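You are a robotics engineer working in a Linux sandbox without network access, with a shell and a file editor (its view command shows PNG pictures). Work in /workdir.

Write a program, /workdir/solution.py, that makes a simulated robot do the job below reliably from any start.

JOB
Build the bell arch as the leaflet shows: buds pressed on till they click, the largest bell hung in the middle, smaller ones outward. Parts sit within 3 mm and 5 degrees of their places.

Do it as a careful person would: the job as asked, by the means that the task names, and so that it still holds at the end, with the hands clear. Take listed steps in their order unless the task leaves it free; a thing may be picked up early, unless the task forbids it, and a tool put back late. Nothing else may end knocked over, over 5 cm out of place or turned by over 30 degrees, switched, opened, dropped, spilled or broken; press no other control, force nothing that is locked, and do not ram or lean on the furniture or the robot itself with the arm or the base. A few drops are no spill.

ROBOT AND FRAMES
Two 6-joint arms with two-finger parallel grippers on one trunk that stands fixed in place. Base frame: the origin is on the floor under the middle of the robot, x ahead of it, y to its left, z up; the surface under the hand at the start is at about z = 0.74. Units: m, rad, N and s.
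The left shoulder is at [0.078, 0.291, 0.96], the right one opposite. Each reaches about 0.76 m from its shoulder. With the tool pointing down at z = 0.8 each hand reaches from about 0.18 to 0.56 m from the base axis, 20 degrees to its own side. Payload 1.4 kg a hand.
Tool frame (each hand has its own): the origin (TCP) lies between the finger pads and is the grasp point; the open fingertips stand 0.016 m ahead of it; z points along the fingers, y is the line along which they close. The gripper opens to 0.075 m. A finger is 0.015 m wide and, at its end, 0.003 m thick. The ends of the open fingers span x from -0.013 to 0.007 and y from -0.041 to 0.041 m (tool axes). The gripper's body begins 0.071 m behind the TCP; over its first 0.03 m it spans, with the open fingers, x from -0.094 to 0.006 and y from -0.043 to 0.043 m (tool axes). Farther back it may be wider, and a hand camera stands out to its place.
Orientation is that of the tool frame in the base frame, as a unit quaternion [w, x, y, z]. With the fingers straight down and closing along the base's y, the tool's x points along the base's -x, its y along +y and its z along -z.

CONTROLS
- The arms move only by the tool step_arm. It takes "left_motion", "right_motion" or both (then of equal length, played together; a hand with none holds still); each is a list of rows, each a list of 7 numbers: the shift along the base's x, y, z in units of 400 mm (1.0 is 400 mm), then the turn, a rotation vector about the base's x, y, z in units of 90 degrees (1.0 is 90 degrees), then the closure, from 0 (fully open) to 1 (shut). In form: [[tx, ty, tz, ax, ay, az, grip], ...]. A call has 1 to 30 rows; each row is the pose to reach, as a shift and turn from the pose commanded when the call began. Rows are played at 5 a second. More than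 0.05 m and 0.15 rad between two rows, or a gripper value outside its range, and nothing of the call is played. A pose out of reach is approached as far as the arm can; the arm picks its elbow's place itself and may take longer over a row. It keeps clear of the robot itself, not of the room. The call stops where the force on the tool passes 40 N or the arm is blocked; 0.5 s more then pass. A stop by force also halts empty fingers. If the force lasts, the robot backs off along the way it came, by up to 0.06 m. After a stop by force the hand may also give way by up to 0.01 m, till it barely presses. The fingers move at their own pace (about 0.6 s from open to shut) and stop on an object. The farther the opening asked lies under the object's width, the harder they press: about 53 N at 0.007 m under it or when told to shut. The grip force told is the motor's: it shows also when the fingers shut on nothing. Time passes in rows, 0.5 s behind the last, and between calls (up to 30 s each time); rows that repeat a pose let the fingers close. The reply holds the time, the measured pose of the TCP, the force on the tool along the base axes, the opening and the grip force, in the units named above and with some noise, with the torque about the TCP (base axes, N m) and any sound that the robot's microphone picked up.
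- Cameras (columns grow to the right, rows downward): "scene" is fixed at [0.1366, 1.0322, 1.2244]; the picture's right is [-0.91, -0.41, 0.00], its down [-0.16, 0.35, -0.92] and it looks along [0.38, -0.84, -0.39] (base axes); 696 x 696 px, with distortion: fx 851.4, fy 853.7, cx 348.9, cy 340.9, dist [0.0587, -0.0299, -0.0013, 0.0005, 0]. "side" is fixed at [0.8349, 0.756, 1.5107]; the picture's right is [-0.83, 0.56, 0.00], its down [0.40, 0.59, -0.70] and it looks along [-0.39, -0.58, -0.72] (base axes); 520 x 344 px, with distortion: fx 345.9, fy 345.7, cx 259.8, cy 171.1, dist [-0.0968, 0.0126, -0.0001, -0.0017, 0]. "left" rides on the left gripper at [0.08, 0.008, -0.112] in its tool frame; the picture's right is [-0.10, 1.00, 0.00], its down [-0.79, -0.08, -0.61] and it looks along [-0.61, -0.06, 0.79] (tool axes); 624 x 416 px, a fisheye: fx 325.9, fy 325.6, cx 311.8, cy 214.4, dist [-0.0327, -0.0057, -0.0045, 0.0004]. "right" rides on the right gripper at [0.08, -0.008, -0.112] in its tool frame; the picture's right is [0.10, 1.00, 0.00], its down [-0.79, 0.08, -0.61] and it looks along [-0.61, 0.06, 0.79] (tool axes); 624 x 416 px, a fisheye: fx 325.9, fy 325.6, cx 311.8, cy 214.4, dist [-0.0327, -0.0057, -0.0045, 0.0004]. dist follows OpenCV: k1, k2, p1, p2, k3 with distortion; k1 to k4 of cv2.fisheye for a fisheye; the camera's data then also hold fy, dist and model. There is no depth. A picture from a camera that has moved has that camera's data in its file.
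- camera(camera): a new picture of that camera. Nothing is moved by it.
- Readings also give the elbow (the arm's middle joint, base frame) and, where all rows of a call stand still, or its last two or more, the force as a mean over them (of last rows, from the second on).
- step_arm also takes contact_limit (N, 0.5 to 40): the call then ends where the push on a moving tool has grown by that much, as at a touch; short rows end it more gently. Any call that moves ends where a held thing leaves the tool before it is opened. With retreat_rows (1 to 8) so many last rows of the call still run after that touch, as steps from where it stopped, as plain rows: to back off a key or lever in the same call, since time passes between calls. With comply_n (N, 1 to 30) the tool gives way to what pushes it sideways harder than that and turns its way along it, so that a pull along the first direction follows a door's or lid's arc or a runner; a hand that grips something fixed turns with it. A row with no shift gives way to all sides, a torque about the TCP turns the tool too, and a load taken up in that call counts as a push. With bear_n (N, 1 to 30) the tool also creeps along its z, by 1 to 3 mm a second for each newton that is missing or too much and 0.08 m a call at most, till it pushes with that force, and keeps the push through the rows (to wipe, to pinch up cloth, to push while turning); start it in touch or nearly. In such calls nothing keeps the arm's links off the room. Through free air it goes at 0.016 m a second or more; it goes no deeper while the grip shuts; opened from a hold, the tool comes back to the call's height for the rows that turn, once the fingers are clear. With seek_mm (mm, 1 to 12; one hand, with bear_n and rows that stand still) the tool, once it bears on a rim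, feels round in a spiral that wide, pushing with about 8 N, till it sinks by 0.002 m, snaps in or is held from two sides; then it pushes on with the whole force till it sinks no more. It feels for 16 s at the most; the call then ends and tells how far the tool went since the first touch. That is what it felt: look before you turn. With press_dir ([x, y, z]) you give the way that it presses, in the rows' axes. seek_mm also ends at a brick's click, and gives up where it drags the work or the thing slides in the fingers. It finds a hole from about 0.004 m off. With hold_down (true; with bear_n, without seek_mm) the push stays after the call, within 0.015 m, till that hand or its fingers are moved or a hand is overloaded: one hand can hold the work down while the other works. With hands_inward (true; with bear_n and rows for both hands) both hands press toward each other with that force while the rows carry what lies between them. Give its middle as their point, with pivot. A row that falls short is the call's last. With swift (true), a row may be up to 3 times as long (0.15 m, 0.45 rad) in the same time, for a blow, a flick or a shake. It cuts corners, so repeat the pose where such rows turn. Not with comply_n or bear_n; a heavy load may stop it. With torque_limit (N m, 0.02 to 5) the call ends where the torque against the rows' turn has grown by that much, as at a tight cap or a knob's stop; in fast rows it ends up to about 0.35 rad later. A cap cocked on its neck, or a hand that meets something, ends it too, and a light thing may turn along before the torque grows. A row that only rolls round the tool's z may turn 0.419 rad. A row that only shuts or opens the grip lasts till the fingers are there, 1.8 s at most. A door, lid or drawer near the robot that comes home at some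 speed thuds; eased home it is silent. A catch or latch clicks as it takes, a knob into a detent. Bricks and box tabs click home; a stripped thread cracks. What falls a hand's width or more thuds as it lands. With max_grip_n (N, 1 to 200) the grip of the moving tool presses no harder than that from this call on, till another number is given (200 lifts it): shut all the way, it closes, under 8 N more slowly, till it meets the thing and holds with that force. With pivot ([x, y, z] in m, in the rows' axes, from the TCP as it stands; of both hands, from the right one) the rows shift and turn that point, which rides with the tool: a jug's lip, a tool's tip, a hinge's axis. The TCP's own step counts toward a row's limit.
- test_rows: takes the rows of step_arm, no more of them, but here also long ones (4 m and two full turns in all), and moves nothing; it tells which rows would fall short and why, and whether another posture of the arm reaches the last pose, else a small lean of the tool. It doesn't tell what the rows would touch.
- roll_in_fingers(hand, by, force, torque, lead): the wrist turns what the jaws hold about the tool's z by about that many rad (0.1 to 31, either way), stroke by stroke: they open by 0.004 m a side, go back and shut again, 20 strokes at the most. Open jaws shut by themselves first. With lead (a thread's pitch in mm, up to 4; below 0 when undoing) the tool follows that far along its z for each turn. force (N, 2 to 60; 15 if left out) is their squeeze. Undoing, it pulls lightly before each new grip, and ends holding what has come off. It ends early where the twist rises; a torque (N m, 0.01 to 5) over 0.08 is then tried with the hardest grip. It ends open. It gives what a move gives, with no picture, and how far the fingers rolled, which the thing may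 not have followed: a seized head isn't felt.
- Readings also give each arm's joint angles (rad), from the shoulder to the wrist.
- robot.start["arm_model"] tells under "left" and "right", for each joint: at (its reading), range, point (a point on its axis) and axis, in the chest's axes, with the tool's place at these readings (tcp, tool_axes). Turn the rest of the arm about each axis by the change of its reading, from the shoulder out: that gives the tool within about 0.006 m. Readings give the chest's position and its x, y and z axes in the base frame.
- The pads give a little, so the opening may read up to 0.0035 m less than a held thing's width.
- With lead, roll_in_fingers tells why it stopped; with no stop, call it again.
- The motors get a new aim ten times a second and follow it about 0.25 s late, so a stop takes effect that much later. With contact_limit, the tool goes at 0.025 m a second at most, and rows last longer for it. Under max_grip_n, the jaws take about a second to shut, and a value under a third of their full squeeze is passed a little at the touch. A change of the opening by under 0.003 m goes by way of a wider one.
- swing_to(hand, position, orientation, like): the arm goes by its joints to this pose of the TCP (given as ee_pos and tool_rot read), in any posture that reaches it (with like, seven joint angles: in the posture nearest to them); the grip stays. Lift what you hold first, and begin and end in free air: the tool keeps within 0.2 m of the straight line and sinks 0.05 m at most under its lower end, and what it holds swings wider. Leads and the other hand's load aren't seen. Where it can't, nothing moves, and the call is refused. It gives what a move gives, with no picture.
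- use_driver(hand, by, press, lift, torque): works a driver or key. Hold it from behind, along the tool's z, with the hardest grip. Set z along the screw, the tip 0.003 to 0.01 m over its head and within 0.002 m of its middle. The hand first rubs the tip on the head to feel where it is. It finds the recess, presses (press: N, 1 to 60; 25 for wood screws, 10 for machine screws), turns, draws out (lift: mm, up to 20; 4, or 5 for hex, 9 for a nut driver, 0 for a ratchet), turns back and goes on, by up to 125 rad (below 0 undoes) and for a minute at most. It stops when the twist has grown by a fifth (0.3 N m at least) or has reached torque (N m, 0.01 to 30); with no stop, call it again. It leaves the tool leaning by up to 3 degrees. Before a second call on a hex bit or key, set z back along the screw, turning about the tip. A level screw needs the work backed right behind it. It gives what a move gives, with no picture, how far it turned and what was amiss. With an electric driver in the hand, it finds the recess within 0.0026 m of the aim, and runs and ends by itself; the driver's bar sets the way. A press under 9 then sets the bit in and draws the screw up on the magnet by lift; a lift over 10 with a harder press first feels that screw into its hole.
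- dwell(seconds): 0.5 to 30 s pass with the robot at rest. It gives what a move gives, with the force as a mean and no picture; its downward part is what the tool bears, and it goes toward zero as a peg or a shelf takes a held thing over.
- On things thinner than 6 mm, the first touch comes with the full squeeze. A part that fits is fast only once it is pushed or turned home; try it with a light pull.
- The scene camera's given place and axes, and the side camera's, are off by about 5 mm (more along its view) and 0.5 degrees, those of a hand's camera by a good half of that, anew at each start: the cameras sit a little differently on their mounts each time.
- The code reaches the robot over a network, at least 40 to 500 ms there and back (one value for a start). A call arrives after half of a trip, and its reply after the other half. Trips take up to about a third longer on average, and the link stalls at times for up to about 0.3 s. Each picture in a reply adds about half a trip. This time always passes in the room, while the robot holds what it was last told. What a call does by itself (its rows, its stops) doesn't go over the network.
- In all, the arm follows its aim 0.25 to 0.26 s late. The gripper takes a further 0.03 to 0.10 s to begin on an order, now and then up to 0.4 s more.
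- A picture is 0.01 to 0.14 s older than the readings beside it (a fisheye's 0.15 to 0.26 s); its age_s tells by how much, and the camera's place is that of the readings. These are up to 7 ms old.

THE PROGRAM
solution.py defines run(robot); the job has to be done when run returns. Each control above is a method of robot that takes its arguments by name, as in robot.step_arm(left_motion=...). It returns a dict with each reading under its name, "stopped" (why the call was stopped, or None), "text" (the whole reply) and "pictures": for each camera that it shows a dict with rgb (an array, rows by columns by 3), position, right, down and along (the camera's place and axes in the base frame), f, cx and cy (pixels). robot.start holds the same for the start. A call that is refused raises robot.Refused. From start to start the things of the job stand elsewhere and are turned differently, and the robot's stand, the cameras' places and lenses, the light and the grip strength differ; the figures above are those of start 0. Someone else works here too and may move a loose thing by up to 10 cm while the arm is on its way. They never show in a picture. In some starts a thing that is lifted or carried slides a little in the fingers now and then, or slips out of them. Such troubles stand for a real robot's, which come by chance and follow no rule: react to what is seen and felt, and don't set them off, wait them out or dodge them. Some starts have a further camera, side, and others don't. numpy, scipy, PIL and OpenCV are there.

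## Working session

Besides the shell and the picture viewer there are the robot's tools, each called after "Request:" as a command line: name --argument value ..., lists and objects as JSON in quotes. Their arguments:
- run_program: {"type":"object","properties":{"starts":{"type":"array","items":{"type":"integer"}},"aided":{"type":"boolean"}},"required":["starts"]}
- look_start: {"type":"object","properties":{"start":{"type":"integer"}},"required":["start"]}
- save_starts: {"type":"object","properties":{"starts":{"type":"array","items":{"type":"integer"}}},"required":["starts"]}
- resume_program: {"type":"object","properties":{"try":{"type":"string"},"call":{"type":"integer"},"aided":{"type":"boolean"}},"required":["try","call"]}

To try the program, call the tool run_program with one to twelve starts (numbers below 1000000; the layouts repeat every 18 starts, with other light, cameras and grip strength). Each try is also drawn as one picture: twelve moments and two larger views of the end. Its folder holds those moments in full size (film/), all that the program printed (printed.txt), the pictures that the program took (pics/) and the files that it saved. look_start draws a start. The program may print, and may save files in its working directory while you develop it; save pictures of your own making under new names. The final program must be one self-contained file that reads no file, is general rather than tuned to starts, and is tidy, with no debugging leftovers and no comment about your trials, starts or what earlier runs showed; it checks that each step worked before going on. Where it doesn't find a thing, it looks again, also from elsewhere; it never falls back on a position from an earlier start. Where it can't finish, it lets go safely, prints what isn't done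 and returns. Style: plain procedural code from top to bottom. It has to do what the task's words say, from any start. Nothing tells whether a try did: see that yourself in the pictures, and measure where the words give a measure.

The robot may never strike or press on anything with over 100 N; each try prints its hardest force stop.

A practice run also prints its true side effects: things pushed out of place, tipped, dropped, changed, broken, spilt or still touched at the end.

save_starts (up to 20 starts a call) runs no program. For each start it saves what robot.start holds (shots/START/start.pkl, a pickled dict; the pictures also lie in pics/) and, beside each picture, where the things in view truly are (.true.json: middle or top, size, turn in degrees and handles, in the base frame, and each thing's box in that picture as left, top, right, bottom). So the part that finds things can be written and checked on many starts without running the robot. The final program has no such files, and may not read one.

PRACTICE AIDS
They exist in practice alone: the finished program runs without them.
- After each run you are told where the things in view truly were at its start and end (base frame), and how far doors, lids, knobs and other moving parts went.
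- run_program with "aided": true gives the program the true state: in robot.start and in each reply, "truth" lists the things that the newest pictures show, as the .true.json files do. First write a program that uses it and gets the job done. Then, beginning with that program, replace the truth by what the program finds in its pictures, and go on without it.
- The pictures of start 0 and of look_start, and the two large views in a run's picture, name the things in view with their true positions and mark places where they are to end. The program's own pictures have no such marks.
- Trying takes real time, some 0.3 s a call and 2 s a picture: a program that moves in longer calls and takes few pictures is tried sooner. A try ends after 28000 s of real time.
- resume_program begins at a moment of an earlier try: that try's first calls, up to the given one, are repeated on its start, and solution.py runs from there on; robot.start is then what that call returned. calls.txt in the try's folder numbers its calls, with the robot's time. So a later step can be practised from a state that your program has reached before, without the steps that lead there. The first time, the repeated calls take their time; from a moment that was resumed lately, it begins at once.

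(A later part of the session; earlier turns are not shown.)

```bash
cd /workdir && cat src/40_fit.py src/50_arm.py
```

```text
# ---------------------------------------------------------------- pictures and fitting shapes to them

def project(lens, points):
    """Pixels of points given in a camera's own frame."""
    x, y, z = np.moveaxis(points, -1, 0)
    k = lens["dist"]
    if lens["model"] == "fisheye":
        radius = np.hypot(x, y) + 1e-12
        angle = np.minimum(np.arctan2(radius, z), 1.4)
        scale = angle * np.polyval([k[3], k[2], k[1], k[0], 1], angle ** 2) / radius
        u, v = scale * x, scale * y
    else:
        z = np.maximum(z, np.hypot(x, y) + 1e-9)
        x, y = x / z, y / z
        square = x * x + y * y
        scale = np.polyval([k[4], k[1], k[0], 1], square)
        u = x * scale + 2 * k[2] * x * y + k[3] * (square + 2 * x * x)
        v = y * scale + k[2] * (square + 2 * y * y) + 2 * k[3] * x * y
    return np.stack([lens["f"] * u + lens["cx"], lens["fy"] * v + lens["cy"]], -1)


def pixel_ray(lens, pixel):
    """The direction, in a fisheye camera's frame, that a pixel looks along."""
    K = np.array([[lens["f"], 0, lens["cx"]], [0, lens["fy"], lens["cy"]], [0, 0, 1]])
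    return unit(np.r_[cv2.fisheye.undistortPoints(np.array([[pixel]], float), K, np.array(lens["dist"][:4], float)).ravel(), 1])


def camera_pose(picture):
    u, _, v = np.linalg.svd(np.array([picture["right"], picture["down"], picture["along"]]).T)
    return frame(u @ v, picture["position"])


def sigmoid(x):
    return 0.5 + 0.5 * np.tanh(x / 2)


def make_view(picture, cast=(1.0, 1.0, 1.0)):
    """A picture with maps of how much each pixel looks like brass, felt and wood."""
    rgb = picture["rgb"].astype(np.float32) / np.float32(cast)
    logs = np.log(cv2.GaussianBlur(rgb, (0, 0), 0.9) + 4)
    red, yellow = logs[..., 0] - logs[..., 1], logs[..., 1] - logs[..., 2]
    brass = sigmoid((yellow - 1.1 * red - 0.16) / 0.05) * sigmoid((yellow - 0.2) / 0.05)
    felt = sigmoid((-0.02 - red - yellow) / 0.04)
    wood = sigmoid((red - 0.07) / 0.03) * (1 - brass)
    rosewood = wood * sigmoid((0.8 * red - yellow) / 0.04)
    rows, columns = np.indices(red.shape)
    usable = np.zeros(red.shape, bool)
    usable[3:-3, 3:-3] = True
    if picture["model"] == "fisheye":
        usable &= (np.hypot(columns - picture["cx"], rows - picture["cy"]) < 0.97 * picture["f"]) & (rows < picture["cy"] + 0.28 * picture["f"])
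    return {"lens": {key: picture[key] for key in ("f", "fy", "cx", "cy", "dist", "model")}, "T": camera_pose(picture),
            "rgb": cv2.GaussianBlur(rgb, (0, 0), 0.5), "stuff": np.dstack([wood, brass, felt]), "rosewood": rosewood, "usable": usable}


def pick(image, pixels):
    u, v = np.moveaxis(np.round(pixels).astype(int), -1, 0)
    return image[np.clip(v, 0, image.shape[0] - 1), np.clip(u, 0, image.shape[1] - 1)]


def in_picture(view, pixels):
    return pick(view["usable"], pixels)


def pixels_of(view, points):
    return project(view["lens"], apply(inverse(view["T"]), points))


def sample(image, pixels):
    pixels = pixels.astype(np.float32)
    return cv2.remap(image, pixels[..., 0], pixels[..., 1], cv2.INTER_LINEAR, borderMode=cv2.BORDER_REPLICATE)


def outline(shape, eye):
    """Edge points of a shape as seen from eye, their outward normals and what lies inside them."""
    edges = shape["edges"]
    ray = edges[:, :3] - eye
    front_a, front_b = (ray * edges[:, 6:9]).sum(1) < 0, (ray * edges[:, 9:12]).sum(1) < 0
    stuff = np.where(front_a != front_b, edges[:, 15], np.where(front_a, edges[:, 16], -1))
    edges, ray = edges[stuff >= 0], ray[stuff >= 0]
    normal = unit(np.cross(edges[:, 3:6], ray))
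    parts = [(edges[:, :3], normal * np.sign((normal * edges[:, 12:15]).sum(1, keepdims=True) + 1e-12), stuff[stuff >= 0])]
    radius, height, out, up, stuff = shape["cones"].T
    cosine = (out * radius + up * (height - eye[2])) / (out * np.hypot(eye[0], eye[1]) + 1e-12)
    seen = np.abs(cosine) < 1
    wires = shape["wires"]
    across = np.cross(wires[:, 3:6], unit(wires[:, :3] - eye))
    broad = np.linalg.norm(across, axis=1) > 0.35
    for side in (-1, 1):
        angle = np.arctan2(eye[1], eye[0]) + side * np.arccos(cosine[seen])
        way = np.c_[np.cos(angle), np.sin(angle)]
        parts.append((np.c_[way * radius[seen, None], height[seen]], np.c_[way * out[seen, None], up[seen]], stuff[seen]))
        normal = side * unit(across[broad])
        parts.append((wires[broad, :3] + normal * wires[broad, 6:], normal, np.full(len(normal), BRASS)))
    points, normals, stuff = (np.concatenate(column) for column in zip(*parts))
    return points, normals, stuff.astype(int)


def hidden(points, shape, T, level):
    """Which points (camera frame) lie behind a shape at T: behind its core for level 2, or near it for level 1."""
    back = inverse(T)
    start = apply(back, points)
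    length = np.linalg.norm(points, axis=1)
    way = (back[:3, 3] - start) / length[:, None] + 1e-9
    a, b = (shape["low"] - start) / way, (shape["high"] - start) / way
    enter, leave = np.maximum(np.minimum(a, b).max(1), 0.003 if level == 1 else 0.0015), np.minimum(np.maximum(a, b).min(1), length)
    result = leave > enter
    if result.any():
        steps = enter[result, None] + (leave - enter)[result, None] * np.linspace(0, 1, 40) ** 1.3
        cells = np.round((start[result, None] + steps[..., None] * way[result, None] - shape["low"]) / shape["cell"]).astype(int)
        result[result] = shape["grid"][tuple(np.moveaxis(np.clip(cells, 0, np.array(shape["grid"].shape) - 1), -1, 0))].max(1) >= level
    return result


def visible_outline(view, shape, T, screens, spacing=3.0):
    """Evenly spaced outline points of a shape at T (camera frame) that the picture shows."""
    points, normals, stuff = outline(shape, inverse(T)[:3, 3])
    points, normals = apply(T, points), normals @ T[:3, :3].T
    pixels = project(view["lens"], points)
    keep = np.flatnonzero(in_picture(view, pixels) & (points[:, 2] > 0.02))
    if "grid" in shape:
        keep = keep[~hidden(points[keep], shape, T, 2)]
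    cell = np.c_[pixels[keep] // spacing, normals[keep, :2] > 0] @ [1, 1e3, 1e6, 2e6]
    keep = keep[np.sort(np.unique(cell, return_index=True)[1])]
    for other, place in screens:
        keep = keep[~hidden(points[keep], other, place, 1)]
    return points[keep], normals[keep], stuff[keep], pixels[keep]


def measure(view, shape, T, screens, reach, spacing=3.0):
    """Search the picture across each outline point, up to reach pixels, for edges of the right kind."""
    points, normals, stuff, pixels = visible_outline(view, shape, T, screens, spacing)
    if len(points) < 4:
        return None
    way = unit(project(view["lens"], points + 1e-5 * np.cross(normals, unit(points))) - pixels)
    across = way[:, ::-1] * [1, -1]
    gain = ((project(view["lens"], points + 1e-5 * normals) - pixels) * across).sum(1, keepdims=True) / 1e-5
    across, gain = across * np.sign(gain), np.abs(gain)
    steps = np.arange(-int(reach) - 3, int(reach) + 4)
    line = pixels[:, None] + steps[:, None] * across[:, None]
    rgb = sum(sample(view["rgb"], line + shift * way[:, None]) for shift in (-1.2, 0, 1.2)) / 3
    change = rgb[:, 3:-1] - rgb[:, 1:-3]
    mean = cv2.blur(rgb, (7, 1))[:, 2:-2] + 10
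    level = np.linalg.norm(mean, axis=-1)
    light = (change * mean).sum(-1) / level ** 2
    hue = np.linalg.norm(change - light[..., None] * mean, axis=-1) / level
    contrast = np.hypot(light, 2.5 * hue)
    kinds = sample(view["stuff"], line)
    inside, outside = np.maximum(kinds[:, :-4], kinds[:, 1:-3]), kinds[:, 4:]
    mirroring = 0.7 * (1 - kinds[:, :-4, FELT]) * outside[..., FELT]
    gates = [inside[..., WOOD] * (1 - 0.3 * outside[..., WOOD]), np.maximum(inside[..., BRASS] * (1 - 0.8 * outside[..., BRASS]), mirroring),
             inside[..., FELT] * (1 - outside[..., FELT]), light > 0,
             (1 - kinds[:, :-4, BRASS]) * np.where(light > 0, 1, 0.5), 0.6 * inside[..., WOOD] * outside[..., WOOD],
             (1 - inside[..., WOOD]) * outside[..., WOOD] * (light < 0)]
    gate = np.stack(gates)[stuff, np.arange(len(stuff))]
    before, here, after = ((contrast * level)[:, k:k + len(steps) - 6] for k in range(3))
    strength = (here >= before) * (here > after) * (contrast ** 2 / (contrast ** 2 + 0.12 ** 2) * (0.1 + 0.9 * gate))[:, 1:-1]
    strength *= in_picture(view, line[:, 3:-3])
    offset = steps[3:-3] + 0.5 * (before - after) / np.minimum(before - 2 * here + after, -1e-6)
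    best = np.argsort(-strength, axis=1)[:, :5]
    return {"offset": np.take_along_axis(offset, best, 1), "strength": np.take_along_axis(strength, best, 1), "stuff": stuff,
            "slope": gain * np.c_[normals, np.cross(points, normals)], "pixels": pixels, "across": across, "points": points}


def support(found, shift, width):
    """How well the edges that were found agree with the outline shifted by so many pixels."""
    return found["strength"] * np.exp(-0.5 * np.minimum(((found["offset"] - shift[..., None]) / width) ** 2, 60))


def fit(targets, place, spread, start=None, reaches=(10, 4, 2), guesses=0, spacing=3.0):
    """Find the numbers x for which the shapes, at place(x) in their cameras' frames, lie on the pictures' edges.

    targets lists (view, shape, screens), and spread says how far from zero each number is expected to lie.
    Returns x, the share of the outline that was matched, the number of outline points and x's uncertainty.
    """
    spread = np.asarray(spread, float)
    x = np.zeros(len(spread)) if start is None else np.array(start, float)
    result = {"x": x, "match": 0.0, "count": 0, "doubt": spread}
    for stage, reach in enumerate(reaches):
        poses = np.array(place(x))
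        moves = np.array([place(x + step) for step in np.diag(spread * 1e-3)]) @ inverse(poses)
        twists = np.concatenate([moves[..., :3, 3], moves[..., [2, 0, 1], [1, 2, 0]]], -1) * 1e3
        seen = [(k, measure(view, shape, poses[k], screens, reach, spacing)) for k, (view, shape, screens) in enumerate(targets)]
        seen = [(k, m) for k, m in seen if m is not None]
        if not seen:
            return dict(result, match=0.0, count=0)
        slope = np.vstack([m["slope"] @ twists[:, k].T for k, m in seen])
        found = {key: np.concatenate([m[key] for _, m in seen]) for key in ("offset", "strength", "stuff")}
        here, step, width = x / spread, np.zeros(len(x)), max(reach / 2.5, 0.8)
        if guesses and stage == 0:
            trials = np.random.default_rng(0).normal(size=(guesses, len(x)))
            trials *= np.minimum(1, 0.6 * reach / np.sqrt(((trials @ slope.T) ** 2).mean(1) + 1e-9))[:, None]
            trials[0] = 0
            width = max(reach / 5, 1.0)
            merit = np.log(0.1 + support(found, trials @ slope.T, width).sum(-1)).sum(1) - 0.5 * ((here + trials) ** 2).sum(1)
            step = trials[np.argmax(merit)]
        for width in np.geomspace(width, max(reach / 6, 0.7), 8):
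            weights = support(found, slope @ step, width)
            total = weights.sum(1)
            trust = total / (total + 0.15) / (0.5 + 0.5 * width ** 2)
            aim = (weights * found["offset"]).sum(1) / (total + 1e-30)
            stiffness = slope.T @ (trust[:, None] * slope) + np.eye(len(x))
            step = np.linalg.solve(stiffness, slope.T @ (trust * aim) - here)
        x = x + step * spread
        matched = support(found, slope @ step, 1.0).max(1)[found["stuff"] != CREASE]
        result = {"x": x, "match": float(matched.mean()) if len(matched) else 0.0, "count": len(matched),
                  "doubt": spread * np.sqrt(np.diag(np.linalg.inv(stiffness)))}
    return result


def nudged(T, x, pivot=(0.0, 0.0, 0.0)):
    """T shifted by x[:3] and turned by x[3:6] about its own point pivot, along the axes that T is given in."""
    R, centre = rotation(x[3:6]), apply(T, pivot)
    return frame(R @ T[:3, :3], centre + x[:3] + R @ (T[:3, 3] - centre))


# ---------------------------------------------------------------- driving an arm
# A joint rests short of its command by its friction, and its link lies off its reading by an offset,
# by a sag under the arm's weight and by the play of its gear. The readings are true near the ready posture.
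# Shoulder and elbow stick and then jump, so fine corrections are left to the other joints.

FRICTION, DROOP = np.array([0.33, 1.2, 1.0, 0.8, 0.7, 0.7]) * DEG, np.array([0, -0.1, -0.15, -0.2, 0, 0]) * DEG
SCATTER, RESTING_LAG = np.array([0.12, 0.35, 0.3, 0.12, 0.08, 0.15]) * DEG, FRICTION * [2, 0.75, 0.75, 2, 2, 2]
GEAR_PLAY = np.array([0.15, 0.03, 0.05, 0.06, 0.08, 0.08]) * DEG
USUAL_OFFSETS, USUAL_SAG = np.array([0, 0.21, -0.1, -0.87, 0, 0]) * DEG, np.array([0, 0.03, 0.24, 0.25, 0.8, 0]) * DEG
READY = solve_joints(frame(), frame(TOOL_DOWN, (0.24, 0, 0.02)))
ERROR_SPREAD = np.r_[np.array([0.4, 0.25, 0.5, 3, 1.2, 2.2]) * DEG, 1.3 * MM, 1.0 * MM, 0.6 * MM, 0.3 * DEG, 1.0 * DEG]
FULL_OPENING, TCP, STRETCHED = 0.075, np.zeros(3), 42 * DEG


def slopes(base, q, point=TCP):
    """How a point of the tool shifts and how the tool turns with each joint."""
    now, near = tool_pose(base, q), tool_pose(base, q + 1e-4 * np.eye(6))
    return np.c_[near[:, :3, :3] @ point + near[:, :3, 3] - apply(now, point), rotvec(near[:, :3, :3] @ now[:3, :3].T)].T / 1e-4


def misfit(T, aim, point=TCP):
    return np.r_[apply(aim, point) - apply(T, point), rotvec(aim[:3, :3] @ T[:3, :3].T)]


def read_joints(reply, hand):
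    """The joint angles, whose own readings are coarse, refined by the reading of the tool's pose."""
    q, s = reply[hand + "_joint angles"], SIDE[hand]
    q = np.array([-s * q[0], q[1], q[3], q[4], s * (q[5] - np.pi / 2), s * q[6]])
    T = frame(Rotation.from_quat(np.roll(reply[hand + "_tool_rot"], -1)).as_matrix(), reply[hand + "_ee_pos"])
    weights = np.repeat([12.0, 1.0], 3)
    slope = weights[:, None] * slopes(arm_base(hand), q)
    return q + np.linalg.solve(slope.T @ slope + np.eye(6), slope.T @ (weights * misfit(tool_pose(arm_base(hand), q), T)))


def with_errors(arm, errors):
    """A copy of the arm with these joint offsets, shift of the base and extra sag of the wrist."""
    shift = (tool_pose(frame(), READY) - tool_pose(frame(), READY + errors[:6]))[:3, 3] + errors[6:9] + 0.0052 * UP
    base = frame(turn(1, -1.0 * DEG), arm_base(arm.hand)[:3, 3] + shift)
    return SimpleNamespace(**dict(vars(arm), base=base, offsets=USUAL_OFFSETS + errors[:6], sag=USUAL_SAG + np.r_[0, 0, 0, errors[9:], 0]))


def new_arm(reply, hand):
    read, picture = read_joints(reply, hand), reply["pictures"][hand]
    grey = picture["rgb"][360:400, 260:360].mean((0, 1))
    mount = inverse(tool_pose(arm_base(hand), read)) @ camera_pose(picture)
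    arm = SimpleNamespace(hand=hand, cast=grey / grey.mean(), mount=mount, read=read, command=read, side=np.zeros(6),
                          asked=FULL_OPENING, opening=reply[hand + "_gripper_width"], force=np.zeros(3), heard="", held=None)
    return with_errors(arm, np.zeros(len(ERROR_SPREAD)))


def link_angles(arm, read, side):
    return read + arm.offsets + arm.sag * gravity_torques(read) - GEAR_PLAY * side


def posture(arm):
    return link_angles(arm, arm.read, arm.side)


def pose(arm):
    return tool_pose(arm.base, posture(arm))


def play_side(side, change):
    return np.clip(side + change / GEAR_PLAY, -1, 1)


def commands(arm, postures, touching):
    """The joint commands under which the links pass through these postures, none too far from the one before."""
    start, side, lag = posture(arm), arm.side, arm.command - arm.read - DROOP
    aims, before, lead = [arm.command], start, np.clip(lag, -RESTING_LAG, RESTING_LAG)
    for q in postures:
        way = np.sign(q - before) * (np.abs(q - before) > 0.02 * DEG)
        kept = (way * lag > 0.5 * FRICTION) * (1.0 if touching else np.exp(-np.abs(q - start) / (1.5 * DEG)))
        side, lead = np.where(way, way, side), np.where(way, kept * lag + (1 - kept) * way * FRICTION, lead)
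        read, before = q, np.where(way, q, before)
        for _ in range(3):
            read = read + q - link_angles(arm, read, side)
        step = misfit(*tool_pose(frame(), [aims[-1], read + DROOP + lead]))
        count = int(max(np.linalg.norm(step[:3]) / 0.046, np.linalg.norm(step[3:]) / 0.142)) + 1
        aims += list(np.linspace(aims[-1], read + DROOP + lead, count + 1)[1:])
    return np.array(aims[1:])


def motion_rows(arm, aims):
    start, T = tool_pose(frame(), arm.command), tool_pose(frame(), aims)
    return np.c_[(T[:, :3, 3] - start[:3, 3]) / 0.4, rotvec(T[:, :3, :3] @ start[:3, :3].T) / (np.pi / 2),
                 np.full(len(T), np.clip(1 - arm.asked / FULL_OPENING, 0, 1))].tolist()


def take_readings(arm, reply, aims, whole, touching):
    """Follow the joints' friction and play through the commands that were played."""
    read = read_joints(reply, arm.hand)
    if not whole:
        aims = aims[:np.argmin(np.abs(aims - read).max(1))]
    guess, run = arm.read, np.zeros(6)
    for aim in aims - DROOP:
        change = np.clip(guess, aim - FRICTION, aim + FRICTION) - guess
        guess, run = guess + change, np.where(change * run < 0, 0, run) + change
        arm.side = play_side(arm.side, change)
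    travelled = np.abs(run) > 2.5 * DEG
    arm.side = np.where(travelled, arm.side, play_side(arm.side, read - guess))
    lag = aims[-1] - read - DROOP if whole else np.zeros(6)
    if whole and not touching:
        lag = np.clip(lag + 0.2 * travelled * (np.sign(run) * FRICTION - lag), -2.5 * FRICTION, 2.5 * FRICTION)
    arm.read, arm.command, arm.opening = read, read + DROOP + lag, reply[arm.hand + "_gripper_width"]
    arm.force, arm.heard = np.array(reply[arm.hand + "_ft_force"]), arm.heard + " " + reply.get("heard", "")


def play(job, arm, postures, touching=False, **options):
    """Take the arm through these postures, one a row. False if it was stopped. When touching, it keeps up its push."""
    aims = commands(arm, postures, touching)
    for first in range(0, len(aims), 30):
        try:
            reply = job.robot.step_arm(**{arm.hand + "_motion": motion_rows(arm, aims[first:first + 30])}, **options)
        except job.robot.Refused:
            return False
        whole = not reply["stopped"] and not any(" hand " in key for key in reply)
        take_readings(arm, reply, aims[first:first + 30], whole, touching or first + 30 < len(aims))
        if not whole:
            return False
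    return True


def set_fingers(job, arm, opening, **options):
    """Open or shut the fingers and wait till they are still."""
    arm.asked = opening
    for _ in range(4):
        before = arm.opening
        play(job, arm, [posture(arm)] * 2, **options)
        if min(abs(arm.opening - before), abs(arm.opening - opening)) < 0.001:
            return


def glide(job, arm, T, step=0.008, touching=False):
    """Take the tool to T in a straight line."""
    miss = misfit(pose(arm), T)
    count = int(max(np.linalg.norm(miss[:3]), 0.2 * np.linalg.norm(miss[3:])) / step) + 1
    rows = [q for q in solve_joints(arm.base, blend(pose(arm), T, np.r_[1:count + 1, count] / count)) if joint_room(arm, q) > -0.02]
    return play(job, arm, rows or [posture(arm)], touching)


def settle(job, arm, T, tolerance, points=(TCP,), hover=None):
    """Bring some points of the tool to where they lie in T, stirring as few joints as will do.

    With hover, they are to stay about so far above, on the arc that the shoulder alone will lower them along.
    """
    def too_low(miss):
        return np.maximum(10 * miss[2::6] - hover / 2, 0).max() if hover else 0.0

    for tolerance in tolerance * np.linspace(1, 2.5, 9 if tolerance < 0.001 else 4):
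        q, miss, slope = posture(arm), [], []
        for point in points:
            weights, moves = np.diag([1, 1, 1, 0.03, 0.03, 0.03]), slopes(arm.base, q, point)
            if hover:
                weights[:3, 2] = np.r_[-moves[:2, 1] / moves[2, 1], 0.1]
            miss.append(weights @ misfit(pose(arm), T, point) + 0.1 * (hover or 0) * np.eye(6)[2])
            slope.append(weights @ moves)
        miss, slope = np.concatenate(miss), np.vstack(slope)
        if np.all(np.linalg.norm(miss.reshape(-1, 2, 3), axis=2) < (tolerance, max(tolerance, 0.0007))) and too_low(miss) < 0.001:
            return
        best, change = np.linalg.norm(miss) + too_low(miss), None
        for joints in (list(some) for count in range(1, 7) for some in combinations(range(6), count)):
            steps = np.linalg.solve(slope[:, joints].T @ slope[:, joints] + 1e-5 * np.eye(len(joints)), slope[:, joints].T @ miss)
            left = np.linalg.norm(np.r_[miss - slope[:, joints] @ steps, 0.6 * (np.linalg.norm(slope, axis=0) * SCATTER)[joints]])
            left += too_low(miss - slope[:, joints] @ steps)
            if left < best:
                best, change = left, np.eye(6)[:, joints] @ steps
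        if change is None or not play(job, arm, timed(arm, [q, q + change], 0.5)):
            return


def height_over(arm, T, points):
    """How far the highest of some points of the tool is above where it lies in T."""
    return (apply(pose(arm), points) - apply(T, points))[:, 2].max()


def sink(job, arm, point, by):
    """Lower a point of the tool by the shoulder alone."""
    q = posture(arm)
    change = -np.eye(6)[1] * by / slopes(arm.base, q, point)[2, 1]
    return play(job, arm, q + np.array([0.3, 0.55, 0.8, 1, 1])[:, None] * change, touching=True)
```

```bash
cd /workdir && cat src/60_look.py src/65_find.py
```

```text
# ---------------------------------------------------------------- looking, and finding the arms' errors

def other_arm(job, arm):
    return job.arms[HANDS[1 - HANDS.index(arm.hand)]]


def finger_places(mount, opening):
    return [inverse(mount) @ frame(p=(0, side * opening / 2, 0)) for side in (1, -1)]


def hand_view(job, arm, picture):
    """A hand's picture with the camera's true pose, the fingers that screen it, and the other arm masked out."""
    view = make_view(picture, arm.cast)
    view.update(hand=arm.hand, read=arm.read, side=arm.side, opening=arm.opening, T=pose(arm) @ arm.mount)
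    view["fingers"] = list(zip((job.shapes["finger_a"], job.shapes["finger_b"]), finger_places(arm.mount, arm.opening)))
    other = other_arm(job, arm)
    centres, radii = arm_balls(other, posture(other)[None], other.opening)
    mask = view["usable"].astype(np.uint8)
    for centre, radius in zip(apply(inverse(view["T"]), centres[0]), radii):
        if centre[2] > 0:
            size = 1.15 * picture["f"] * (radius + 0.008) / np.linalg.norm(centre)
            cv2.circle(mask, tuple(project(view["lens"], centre).astype(int).tolist()), int(size), 0, -1)
    view["usable"] = mask > 0
    for shape, T in view["fingers"]:
        cv2.fillConvexPoly(mask, cv2.convexHull(project(view["lens"], apply(T, shape["edges"][:, :3])).astype(np.int32)), 0)
    view["clear"] = cv2.erode(mask, np.ones((7, 7), np.uint8)) > 0
    return view


def take_view(job, arm):
    return hand_view(job, arm, job.robot.camera(camera=arm.hand)["pictures"][arm.hand])


def calibrate_mount(job, arm, views):
    """Where the camera sits on the hand, from the outline of the fingers."""
    targets = [(view, shape, []) for view in views for shape, _ in view["fingers"]]
    found = fit(targets, lambda x: [T for view in views for T in finger_places(nudged(arm.mount, x), view["opening"])],
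                [0.003] * 3 + [0.005] * 3, reaches=(18, 8, 4, 2, 2), guesses=400)
    arm.mount = nudged(arm.mount, found["x"])
    for view in views:
        view["fingers"] = [(shape, T) for (shape, _), T in zip(view["fingers"], finger_places(arm.mount, view["opening"]))]


GROUND_LOW, GROUND_CELL, GROUND_CELLS = np.array([0.1, -0.6]), 0.004, (190, 390)


def ground_points(height):
    x, y = GROUND_LOW[:, None, None] + GROUND_CELL * np.indices(GROUND_CELLS)
    return np.stack([x, y, np.broadcast_to(height, x.shape)], -1)


def votes(views, points, value):
    """The mean of value(view) at these points over the views that show them, nearer views counting more, and its weight."""
    total, weight = np.zeros(points.shape[:-1]), np.zeros(points.shape[:-1])
    for view in views:
        pixels = pixels_of(view, points)
        share = pick(view["clear"], pixels) * np.minimum(0.4 / np.linalg.norm(points - view["T"][:3, 3], axis=-1), 1.0) ** 3
        total, weight = total + share * pick(value(view), pixels), weight + share
    return total / (weight + 0.05), weight


def best_rectangles(image, half, yaws, border=0.02):
    """For each yaw, the score and place of the rectangle that stands out most from its border in a ground map."""
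    reach = int((np.hypot(*half) + border) / GROUND_CELL) + 2
    cells = np.moveaxis(np.indices((2 * reach + 1,) * 2) - reach, 0, -1) * GROUND_CELL
    results = []
    for yaw in yaws:
        out = (np.abs(cells @ turn(2, yaw)[:2, :2]) - half).max(-1)
        inside, ring = out < 0, (out >= 0) & (out < border)
        score = cv2.filter2D(image.astype(np.float32), -1, (inside / inside.sum() - ring / ring.sum()).astype(np.float32),
                             borderType=cv2.BORDER_CONSTANT)
        spot = np.array(np.unravel_index(np.argmax(score), score.shape))
        results.append((score.max(), *(GROUND_LOW + GROUND_CELL * spot), yaw))
    return sorted(results, reverse=True)


def calibrate_arms(job, views):
    """The board's place and both arms' errors, from the outline of the felt in all views."""
    felt, _ = votes(views, ground_points(FELT_TOP), lambda view: view["stuff"][..., FELT])
    _, x0, y0, yaw0 = best_rectangles(felt, np.array(FELT_HALF) * MM, np.arange(-30, 31, 3) * DEG, 0.04)[0]

    def arms(x):
        return {hand: with_errors(job.arms[hand], errors) for hand, errors in zip(HANDS, x[3:].reshape(2, -1))}

    def cameras(arms):
        return np.array([tool_pose(arm.base, link_angles(arm, view["read"], view["side"])) @ arm.mount
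                         for view in views for arm in [arms[view["hand"]]]])

    def board(x):
        return flat_frame(x0 + x[0], y0 + x[1], FELT_TOP, yaw0 + x[2])

    targets = [(view, job.shapes["board"], view["fingers"]) for view in views]
    found = fit(targets, lambda x: inverse(cameras(arms(x))) @ board(x), 0.3 * np.r_[0.03, 0.03, 0.1, ERROR_SPREAD, ERROR_SPREAD],
                reaches=(60, 40, 20, 10, 5, 3), spacing=8.0)
    job.arms, job.board = arms(found["x"]), board(found["x"])
    for view, T in zip(views, cameras(job.arms)):
        view["T"] = T
    return found["match"]


# ---------------------------------------------------------------- finding the things

KIT = {"plinth": 1, "lintel": 1, "post": 2, "bud": 2, "large": 1, "medium": 2, "small": 2, "tiny": 2}
MIDDLE = {"plinth": 20, "lintel": 15, "post": 80, "bud": 15, "large": 18, "medium": 15, "small": 13, "tiny": 11, "leaflet": 0}


def new_thing(kind, T):
    return SimpleNamespace(kind=kind, T=T, placed=False, match=0.0, moves=0)


def things_of(job, kind):
    return [thing for thing in job.things if thing.kind == kind]


def others(job, *some):
    return [thing for thing in job.things if not any(thing is one for one in some)]


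def middle_of(thing):
    return apply(thing.T, MIDDLE[thing.kind] * MM * UP)


def on_board(job, points, margin=0.0):
    return np.all(np.abs(apply(inverse(job.board), points)[..., :2]) < np.array(FELT_HALF) * MM + 0.005 + margin, -1)


def ground_height(job, points):
    height = np.where(on_board(job, points), FELT_TOP, TABLE_TOP)
    for plinth in things_of(job, "plinth"):
        over = np.all(np.abs(apply(inverse(plinth.T), points)[..., :2]) < np.array(PLINTH_TOP) * MM / 2, -1)
        height = np.where(over, plinth.T[2, 3] + 0.035, height)
    return height


def screens(job, view, thing):
    """The fingers, the robot's stand and the other things, in the camera's frame."""
    back = inverse(view["T"])
    return view["fingers"] + [(job.shapes["stand"], back)] + [(job.shapes[other.kind], back @ other.T) for other in others(job, thing)]


def best_views(views, point, count):
    """Near views from differing directions that have this point in their clear part."""
    showing, chosen = [view for view in views if pick(view["clear"], pixels_of(view, point))], []

    def cost(view):
        ray = view["T"][:3, 3] - point
        likeness = max([unit(ray) @ unit(other["T"][:3, 3] - point) for other in chosen] + [0.8])
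        return np.linalg.norm(ray) + likeness

    while showing and len(chosen) < count:
        chosen.append(showing.pop(int(np.argmin([cost(view) for view in showing]))))
    return chosen


def match_shape(job, thing, T, views, spread, reaches=(8, 4, 2), guesses=0, spacing=3.0, pivot=None):
    """Fit a thing's pose to some views, starting from T and turning about pivot or its middle. Each view's aim may be a little off."""
    pivot = MIDDLE[thing.kind] * MM * UP if pivot is None else pivot
    backs = [inverse(view["T"]) for view in views]
    wobble = [0.003] * 2 * len(views) if len(views) > 1 else []

    def place(x):
        moved, aims = nudged(T, x, pivot), np.r_[x[6:], 0, 0].reshape(-1, 2)
        return [frame(turn(0, a) @ turn(1, b)) @ back @ moved for back, (a, b) in zip(backs, aims)]

    targets = [(view, job.shapes[thing.kind], screens(job, view, thing)) for view in views]
    found = fit(targets, place, np.r_[spread, wobble], reaches=reaches, guesses=guesses, spacing=spacing)
    return dict(found, T=nudged(T, found["x"], pivot), kind=thing.kind)


def best_match(tries):
    return max(tries, key=lambda found: found["match"], default=None)


def find_leaflet(job, views):
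    points = ground_points(TABLE_TOP + 0.01)
    paper, _ = votes(views, points, lambda view: (1 - view["stuff"][..., WOOD]) * (view["rgb"][..., 2] > 0.6 * np.percentile(view["rgb"][..., 2], 97)))
    paper *= ~on_board(job, points, 0.01) & (points[..., 0] > job.board[0, 3]) & on_board(job, points, 0.25)
    front = (paper > 0.3) * (np.cumsum(paper > 0.3, 0) * GROUND_CELL < 0.05)
    leaflet, tries = new_thing("leaflet", None), []
    for _, x, y, yaw in best_rectangles(front, np.array([0.025, LEAFLET[0] * MM / 2]), np.arange(-30, 31, 5) * DEG, 0.05)[:4]:
        T = flat_frame(x, y, TABLE_TOP, yaw) @ frame(p=(-0.025, 0, 0))
        facing = [view for view in views if view["T"][0, 3] < T[0, 3]]
        tries.append(match_shape(job, leaflet, T, facing, [0.03, 0.04, 1e-4, 1e-4, 1e-4, 0.1], (40, 20, 8, 4), 300, 8.0))
    leaflet.T = max(tries, key=lambda found: found["match"] * found["count"])["T"]
    job.things.append(leaflet)


def find_long_thing(job, views, kind):
    """The plinth or the lintel, from a bar of rosewood in the ground map."""
    half, height, stances = {"plinth": ((0.056, 0.2), 0.778, [frame()]),
                             "lintel": ((0.016, 0.19), 0.778, [frame(p=(0, 0, 0.006)), frame(turn(1, np.pi / 2), (-0.011, 0, 0.011))])}[kind]
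    points = ground_points(height)
    wood, _ = votes(views, points, lambda view: view["rosewood"])
    for other in job.things:
        if other.kind in ("plinth", "leaflet"):
            local, shape = apply(inverse(other.T), points)[..., :2], job.shapes[other.kind]
            wood[np.all((local > shape["low"][:2]) & (local < shape["high"][:2]), -1)] = 0
    thing, tries = new_thing(kind, None), []
    for _, x, y, yaw in best_rectangles(wood, np.array(half), np.arange(0, 180, 3) * DEG, 0.015)[:2]:
        near = sorted(views, key=lambda view: np.linalg.norm(view["T"][:2, 3] - (x - 0.1, y)))[:7]
        for T in (flat_frame(x, y, FELT_TOP, yaw + flip) @ stance for flip in (0, np.pi) for stance in stances):
            spread = [0.008, 0.01, 0.004] + list(0.04 * np.abs(T[:3, 0]) + 0.04 * np.abs(T[:3, 1]) + 0.03 * UP)
            tries.append(match_shape(job, thing, T, near, spread, (14, 8, 4, 2), 200, 5.0))
    for shift in 0.007 * circle(1, 4)[0]:
        T = best_match(tries)["T"] @ frame(p=shift)
        tries.append(match_shape(job, thing, T, near, [0.003] * 3 + [0.01] * 3, (4, 3, 2), 0, 5.0))
    if best_match(tries)["match"] > 0.4:
        add_thing(job, best_match(tries))


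def without_known_wood(job, view):
    """The view with the wooden things that are known already taken out of its clear part."""
    wood = np.zeros(view["clear"].shape, np.uint8)
    for thing in things_of(job, "plinth") + things_of(job, "lintel") + things_of(job, "post"):
        skin = job.shapes[thing.kind]["skin"]
        for piece in (skin[np.abs(skin[:, 1] - y) < 0.06] for y in np.unique(np.round(skin[:, 1], 1))):
            cv2.fillConvexPoly(wood, cv2.convexHull(pixels_of(view, apply(thing.T, piece)).astype(np.int32)), 1)
    return dict(view, clear=view["clear"] & ((wood == 0) | (view["stuff"][..., BRASS] > 0.5)))


def find_standing_posts(job, views):
    """Posts on their pegs, from slim columns of rosewood."""
    points = np.array([ground_points(height) for height in (0.795, 0.82, 0.845)])
    wood = votes([without_known_wood(job, view) for view in views], points, lambda view: view["rosewood"])[0]
    column = np.sort([cv2.GaussianBlur(layer, (0, 0), 1.5) - 0.8 * cv2.blur(layer, (15, 15)) for layer in wood], 0)[:2].mean(0)
    column *= on_board(job, points[0], 0.3)
    for _ in range(8):
        spot = points[0][np.unravel_index(np.argmax(column), column.shape)]
        column[np.linalg.norm(points[0] - spot, axis=-1) < 0.025] = 0
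        T = flat_frame(*spot[:2], ground_height(job, spot), 0.0)
        near = best_views(views, apply(T, 0.08 * UP), 4)
        if near and "post" in missing(job):
            found = match_shape(job, new_thing("post", None), T, near, resting_spread(T, 0.008), (12, 6, 3, 2), 100)
            if found["match"] > 0.45 and found["count"] > 60:
                add_thing(job, found)


def stances_of(kind):
    """Ways in which a small thing may stand, lie or lean, with a cost for the rarer ones."""
    lying = 105 if kind in BELLS else 90
    step = 5 if kind == "post" else 15
    tilts = [(0, 0.0)] + [(tilt, 0.25) for tilt in (35, 50, 65, 78, 130)] + [(lying, 0.0)]
    turns = [(turn(2, yaw) @ turn(1, tilt * DEG), cost) for tilt, cost in tilts for yaw in np.arange(0, 360 if tilt else 1, step) * DEG]
    return np.array([R for R, _ in turns]), np.array([cost for _, cost in turns])


def rough_poses(job, views, kind, eye, ray):
    """The poses with their brass on this ray whose volume the views fill best with the right colour."""
    shape, (R, cost) = job.shapes[kind], stances_of(kind)
    brass = (np.mean(POST_BAND) if kind == "post" else MIDDLE[kind] + 2) * MM * UP
    above = ((brass - shape["skin"]) @ R[:, 2].T).max(0)
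    poses, costs = [], []
    for ground in (TABLE_TOP, FELT_TOP, FELT_TOP + 0.035):
        spot = eye + ray * ((ground + above - eye[2]) / ray[2])[:, None]
        spot += (0.011 if kind == "post" else 0.0) * unit(ray * [1, 1, 0]) * np.abs(R[:, 2, 2:])
        beside = spot[:, None] + 0.012 * circle(1, 4)[0]
        keep = np.any(np.abs(ground_height(job, beside) - ground) < 0.01, 1)
        poses.append(frame(R, spot - R @ brass)[keep])
        costs.append(cost[keep])
    poses, costs = np.concatenate(poses), np.concatenate(costs)
    if not len(poses):
        return []
    points = shape["core"] @ poses[:, :3, :3].transpose(0, 2, 1) + poses[:, None, :3, 3]
    if kind == "post":
        flanks = points + 0.022 * unit(np.cross(poses[:, None, :3, 2], ray)) * np.sign(shape["core"][:, :1])
        score = (votes(views, points, lambda view: view["rosewood"])[0] - votes(views, flanks, lambda view: view["rosewood"])[0]).mean(1)
    else:
        filled, weight = votes(views, points, lambda view: view["stuff"][..., BRASS])
        score = ((2 * filled - 1) * np.minimum(weight / 0.2, 1)).mean(1)
    score, standing = score - 0.3 * costs, poses[:, 2, 2] > 0.99
    best = [np.flatnonzero(group)[np.argmax(score[group])] for group in (standing, ~standing & (costs == 0), costs > 0) if group.any()]
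    return [(score[k] * shape["area"], kind, poses[k]) for k in best if score[k] > 0.05]


def resting_spread(T, shift, yaw=0.2):
    """How far a resting thing's pose may be off: one that stands can hardly tilt."""
    tilt = 0.008 if T[2, 2] > 0.99 else 0.12
    return [shift, shift, 0.002, tilt, tilt, yaw]


def settled_match(job, thing, T, views, shift, reaches, guesses):
    """Fit a thing that rests on something. Poses in which it could not rest by itself count for less."""
    found = match_shape(job, thing, T, views, resting_spread(T, shift), reaches, guesses)
    T = found["T"]
    if 0.95 < T[2, 2] < 0.995:
        upright = nudged(T, np.r_[0, 0, 0, np.cross(T[:3, 2], UP)], MIDDLE[thing.kind] * MM * UP)
        return best_match([dict(found, match=found["match"] - 0.05), match_shape(job, thing, upright, views, resting_spread(upright, shift), reaches)])
    return dict(found, match=found["match"] - 0.04 * (not (T[2, 2] > 0.99 or -0.35 < T[2, 2] < 0.1)))


def turn_ring(job, thing, found, views):
    """Try a bell's ring in all directions and keep the best."""
    turned = [found["T"] @ frame(turn(2, yaw)) for yaw in np.arange(0, 180, 30) * DEG]
    return best_match([settled_match(job, thing, T, views, 0.002, (4, 2, 2), 0) for T in turned])


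def identify(job, views, view, pixel, kinds):
    """The small thing that best explains a patch of brass at this pixel, or None."""
    eye, ray = view["T"][:3, 3], view["T"][:3, :3] @ pixel_ray(view["lens"], pixel)
    spot = eye + ray * (FELT_TOP + 0.01 - eye[2]) / ray[2]
    near = [view] + [other for other in best_views(views, spot, 4) if other is not view][:3]
    rough = sorted((guess for kind in kinds for guess in rough_poses(job, near, kind, eye, ray)), key=lambda guess: -guess[0])
    rough = [guess for guess in rough if guess[1] != "post"][:7] + [guess for guess in rough if guess[1] == "post"]
    tries = [settled_match(job, new_thing(kind, None), T, near, 0.005, (10, 5, 3, 2), 100) for _, kind, T in rough]
    tries = sorted((found for found in tries if found["count"] > 25), key=lambda found: -found["match"])[:2]
    tries = [turn_ring(job, new_thing(found["kind"], None), found, near) if found["kind"] in BELLS and found["match"] > 0.3 else found
             for found in tries]
    return best_match(tries)


def brass_patches(job, view):
    """Middles and sizes (square mm) of the patches of brass that may lie on the table."""
    count, _, stats, middles = cv2.connectedComponentsWithStats(((view["stuff"][..., BRASS] > 0.5) & view["clear"]).astype(np.uint8))
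    for pixel, area in zip(middles[1:], stats[1:, cv2.CC_STAT_AREA]):
        ray = view["T"][:3, :3] @ pixel_ray(view["lens"], pixel)
        distance = (FELT_TOP + 0.01 - view["T"][2, 3]) / min(ray[2], -1e-3)
        size = area * (distance / view["lens"]["f"] / MM) ** 2
        spot = view["T"][:3, 3] + distance * ray
        if area > 12 and 50 < size < 4000 and distance < 0.75 and on_board(job, spot, 0.3):
            yield distance, pixel, spot


def explained(job, view, spot):
    """Whether a known thing lies on the way from the camera to this spot."""
    point = apply(inverse(view["T"]), spot)[None]
    return any(hidden(point * (1.0 if thing.kind == "leaflet" else 1.12), job.shapes[thing.kind], inverse(view["T"]) @ thing.T, 1)[0]
               for thing in job.things if thing.kind != "plinth")


def missing(job):
    return [kind for kind, count in KIT.items() if len(things_of(job, kind)) < count]


def add_thing(job, found):
    thing = new_thing(found["kind"], found["T"])
    thing.match = found["match"]
    apart = all(np.linalg.norm(middle_of(other) - middle_of(thing)) > 0.02 for other in job.things)
    x, y, z = apply(inverse(things_of(job, "leaflet")[0].T), middle_of(thing)) / MM
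    printed = abs(y) < LEAFLET[0] / 2 and x > z * LEAFLET[1] / LEAFLET[2] - 6
    if apart and not printed and thing.kind in missing(job):
        job.things.append(thing)


def find_things(job, views):
    """Add to the known things those of the missing ones that these views show."""
    for kind in ("plinth", "lintel"):
        if kind in missing(job):
            find_long_thing(job, views, kind)
    if "post" in missing(job):
        find_standing_posts(job, views)
    views = [without_known_wood(job, view) for view in views]
    patches = sorted(((*patch, view) for view in views for patch in brass_patches(job, view)), key=lambda patch: patch[0])
    doubtful = []
    for _, pixel, spot, view in patches:
        if set(missing(job)) - {"plinth", "lintel"} and not explained(job, view, spot):
            found = identify(job, views, view, pixel, list(KIT)[2:])
            if found and found["match"] > 0.5:
                add_thing(job, found)
            elif found and found["match"] > (0.3 if found["kind"] == "post" else 0.38):
                doubtful.append(found)
    for found in sorted(doubtful, key=lambda found: -found["match"]):
        add_thing(job, found)
```

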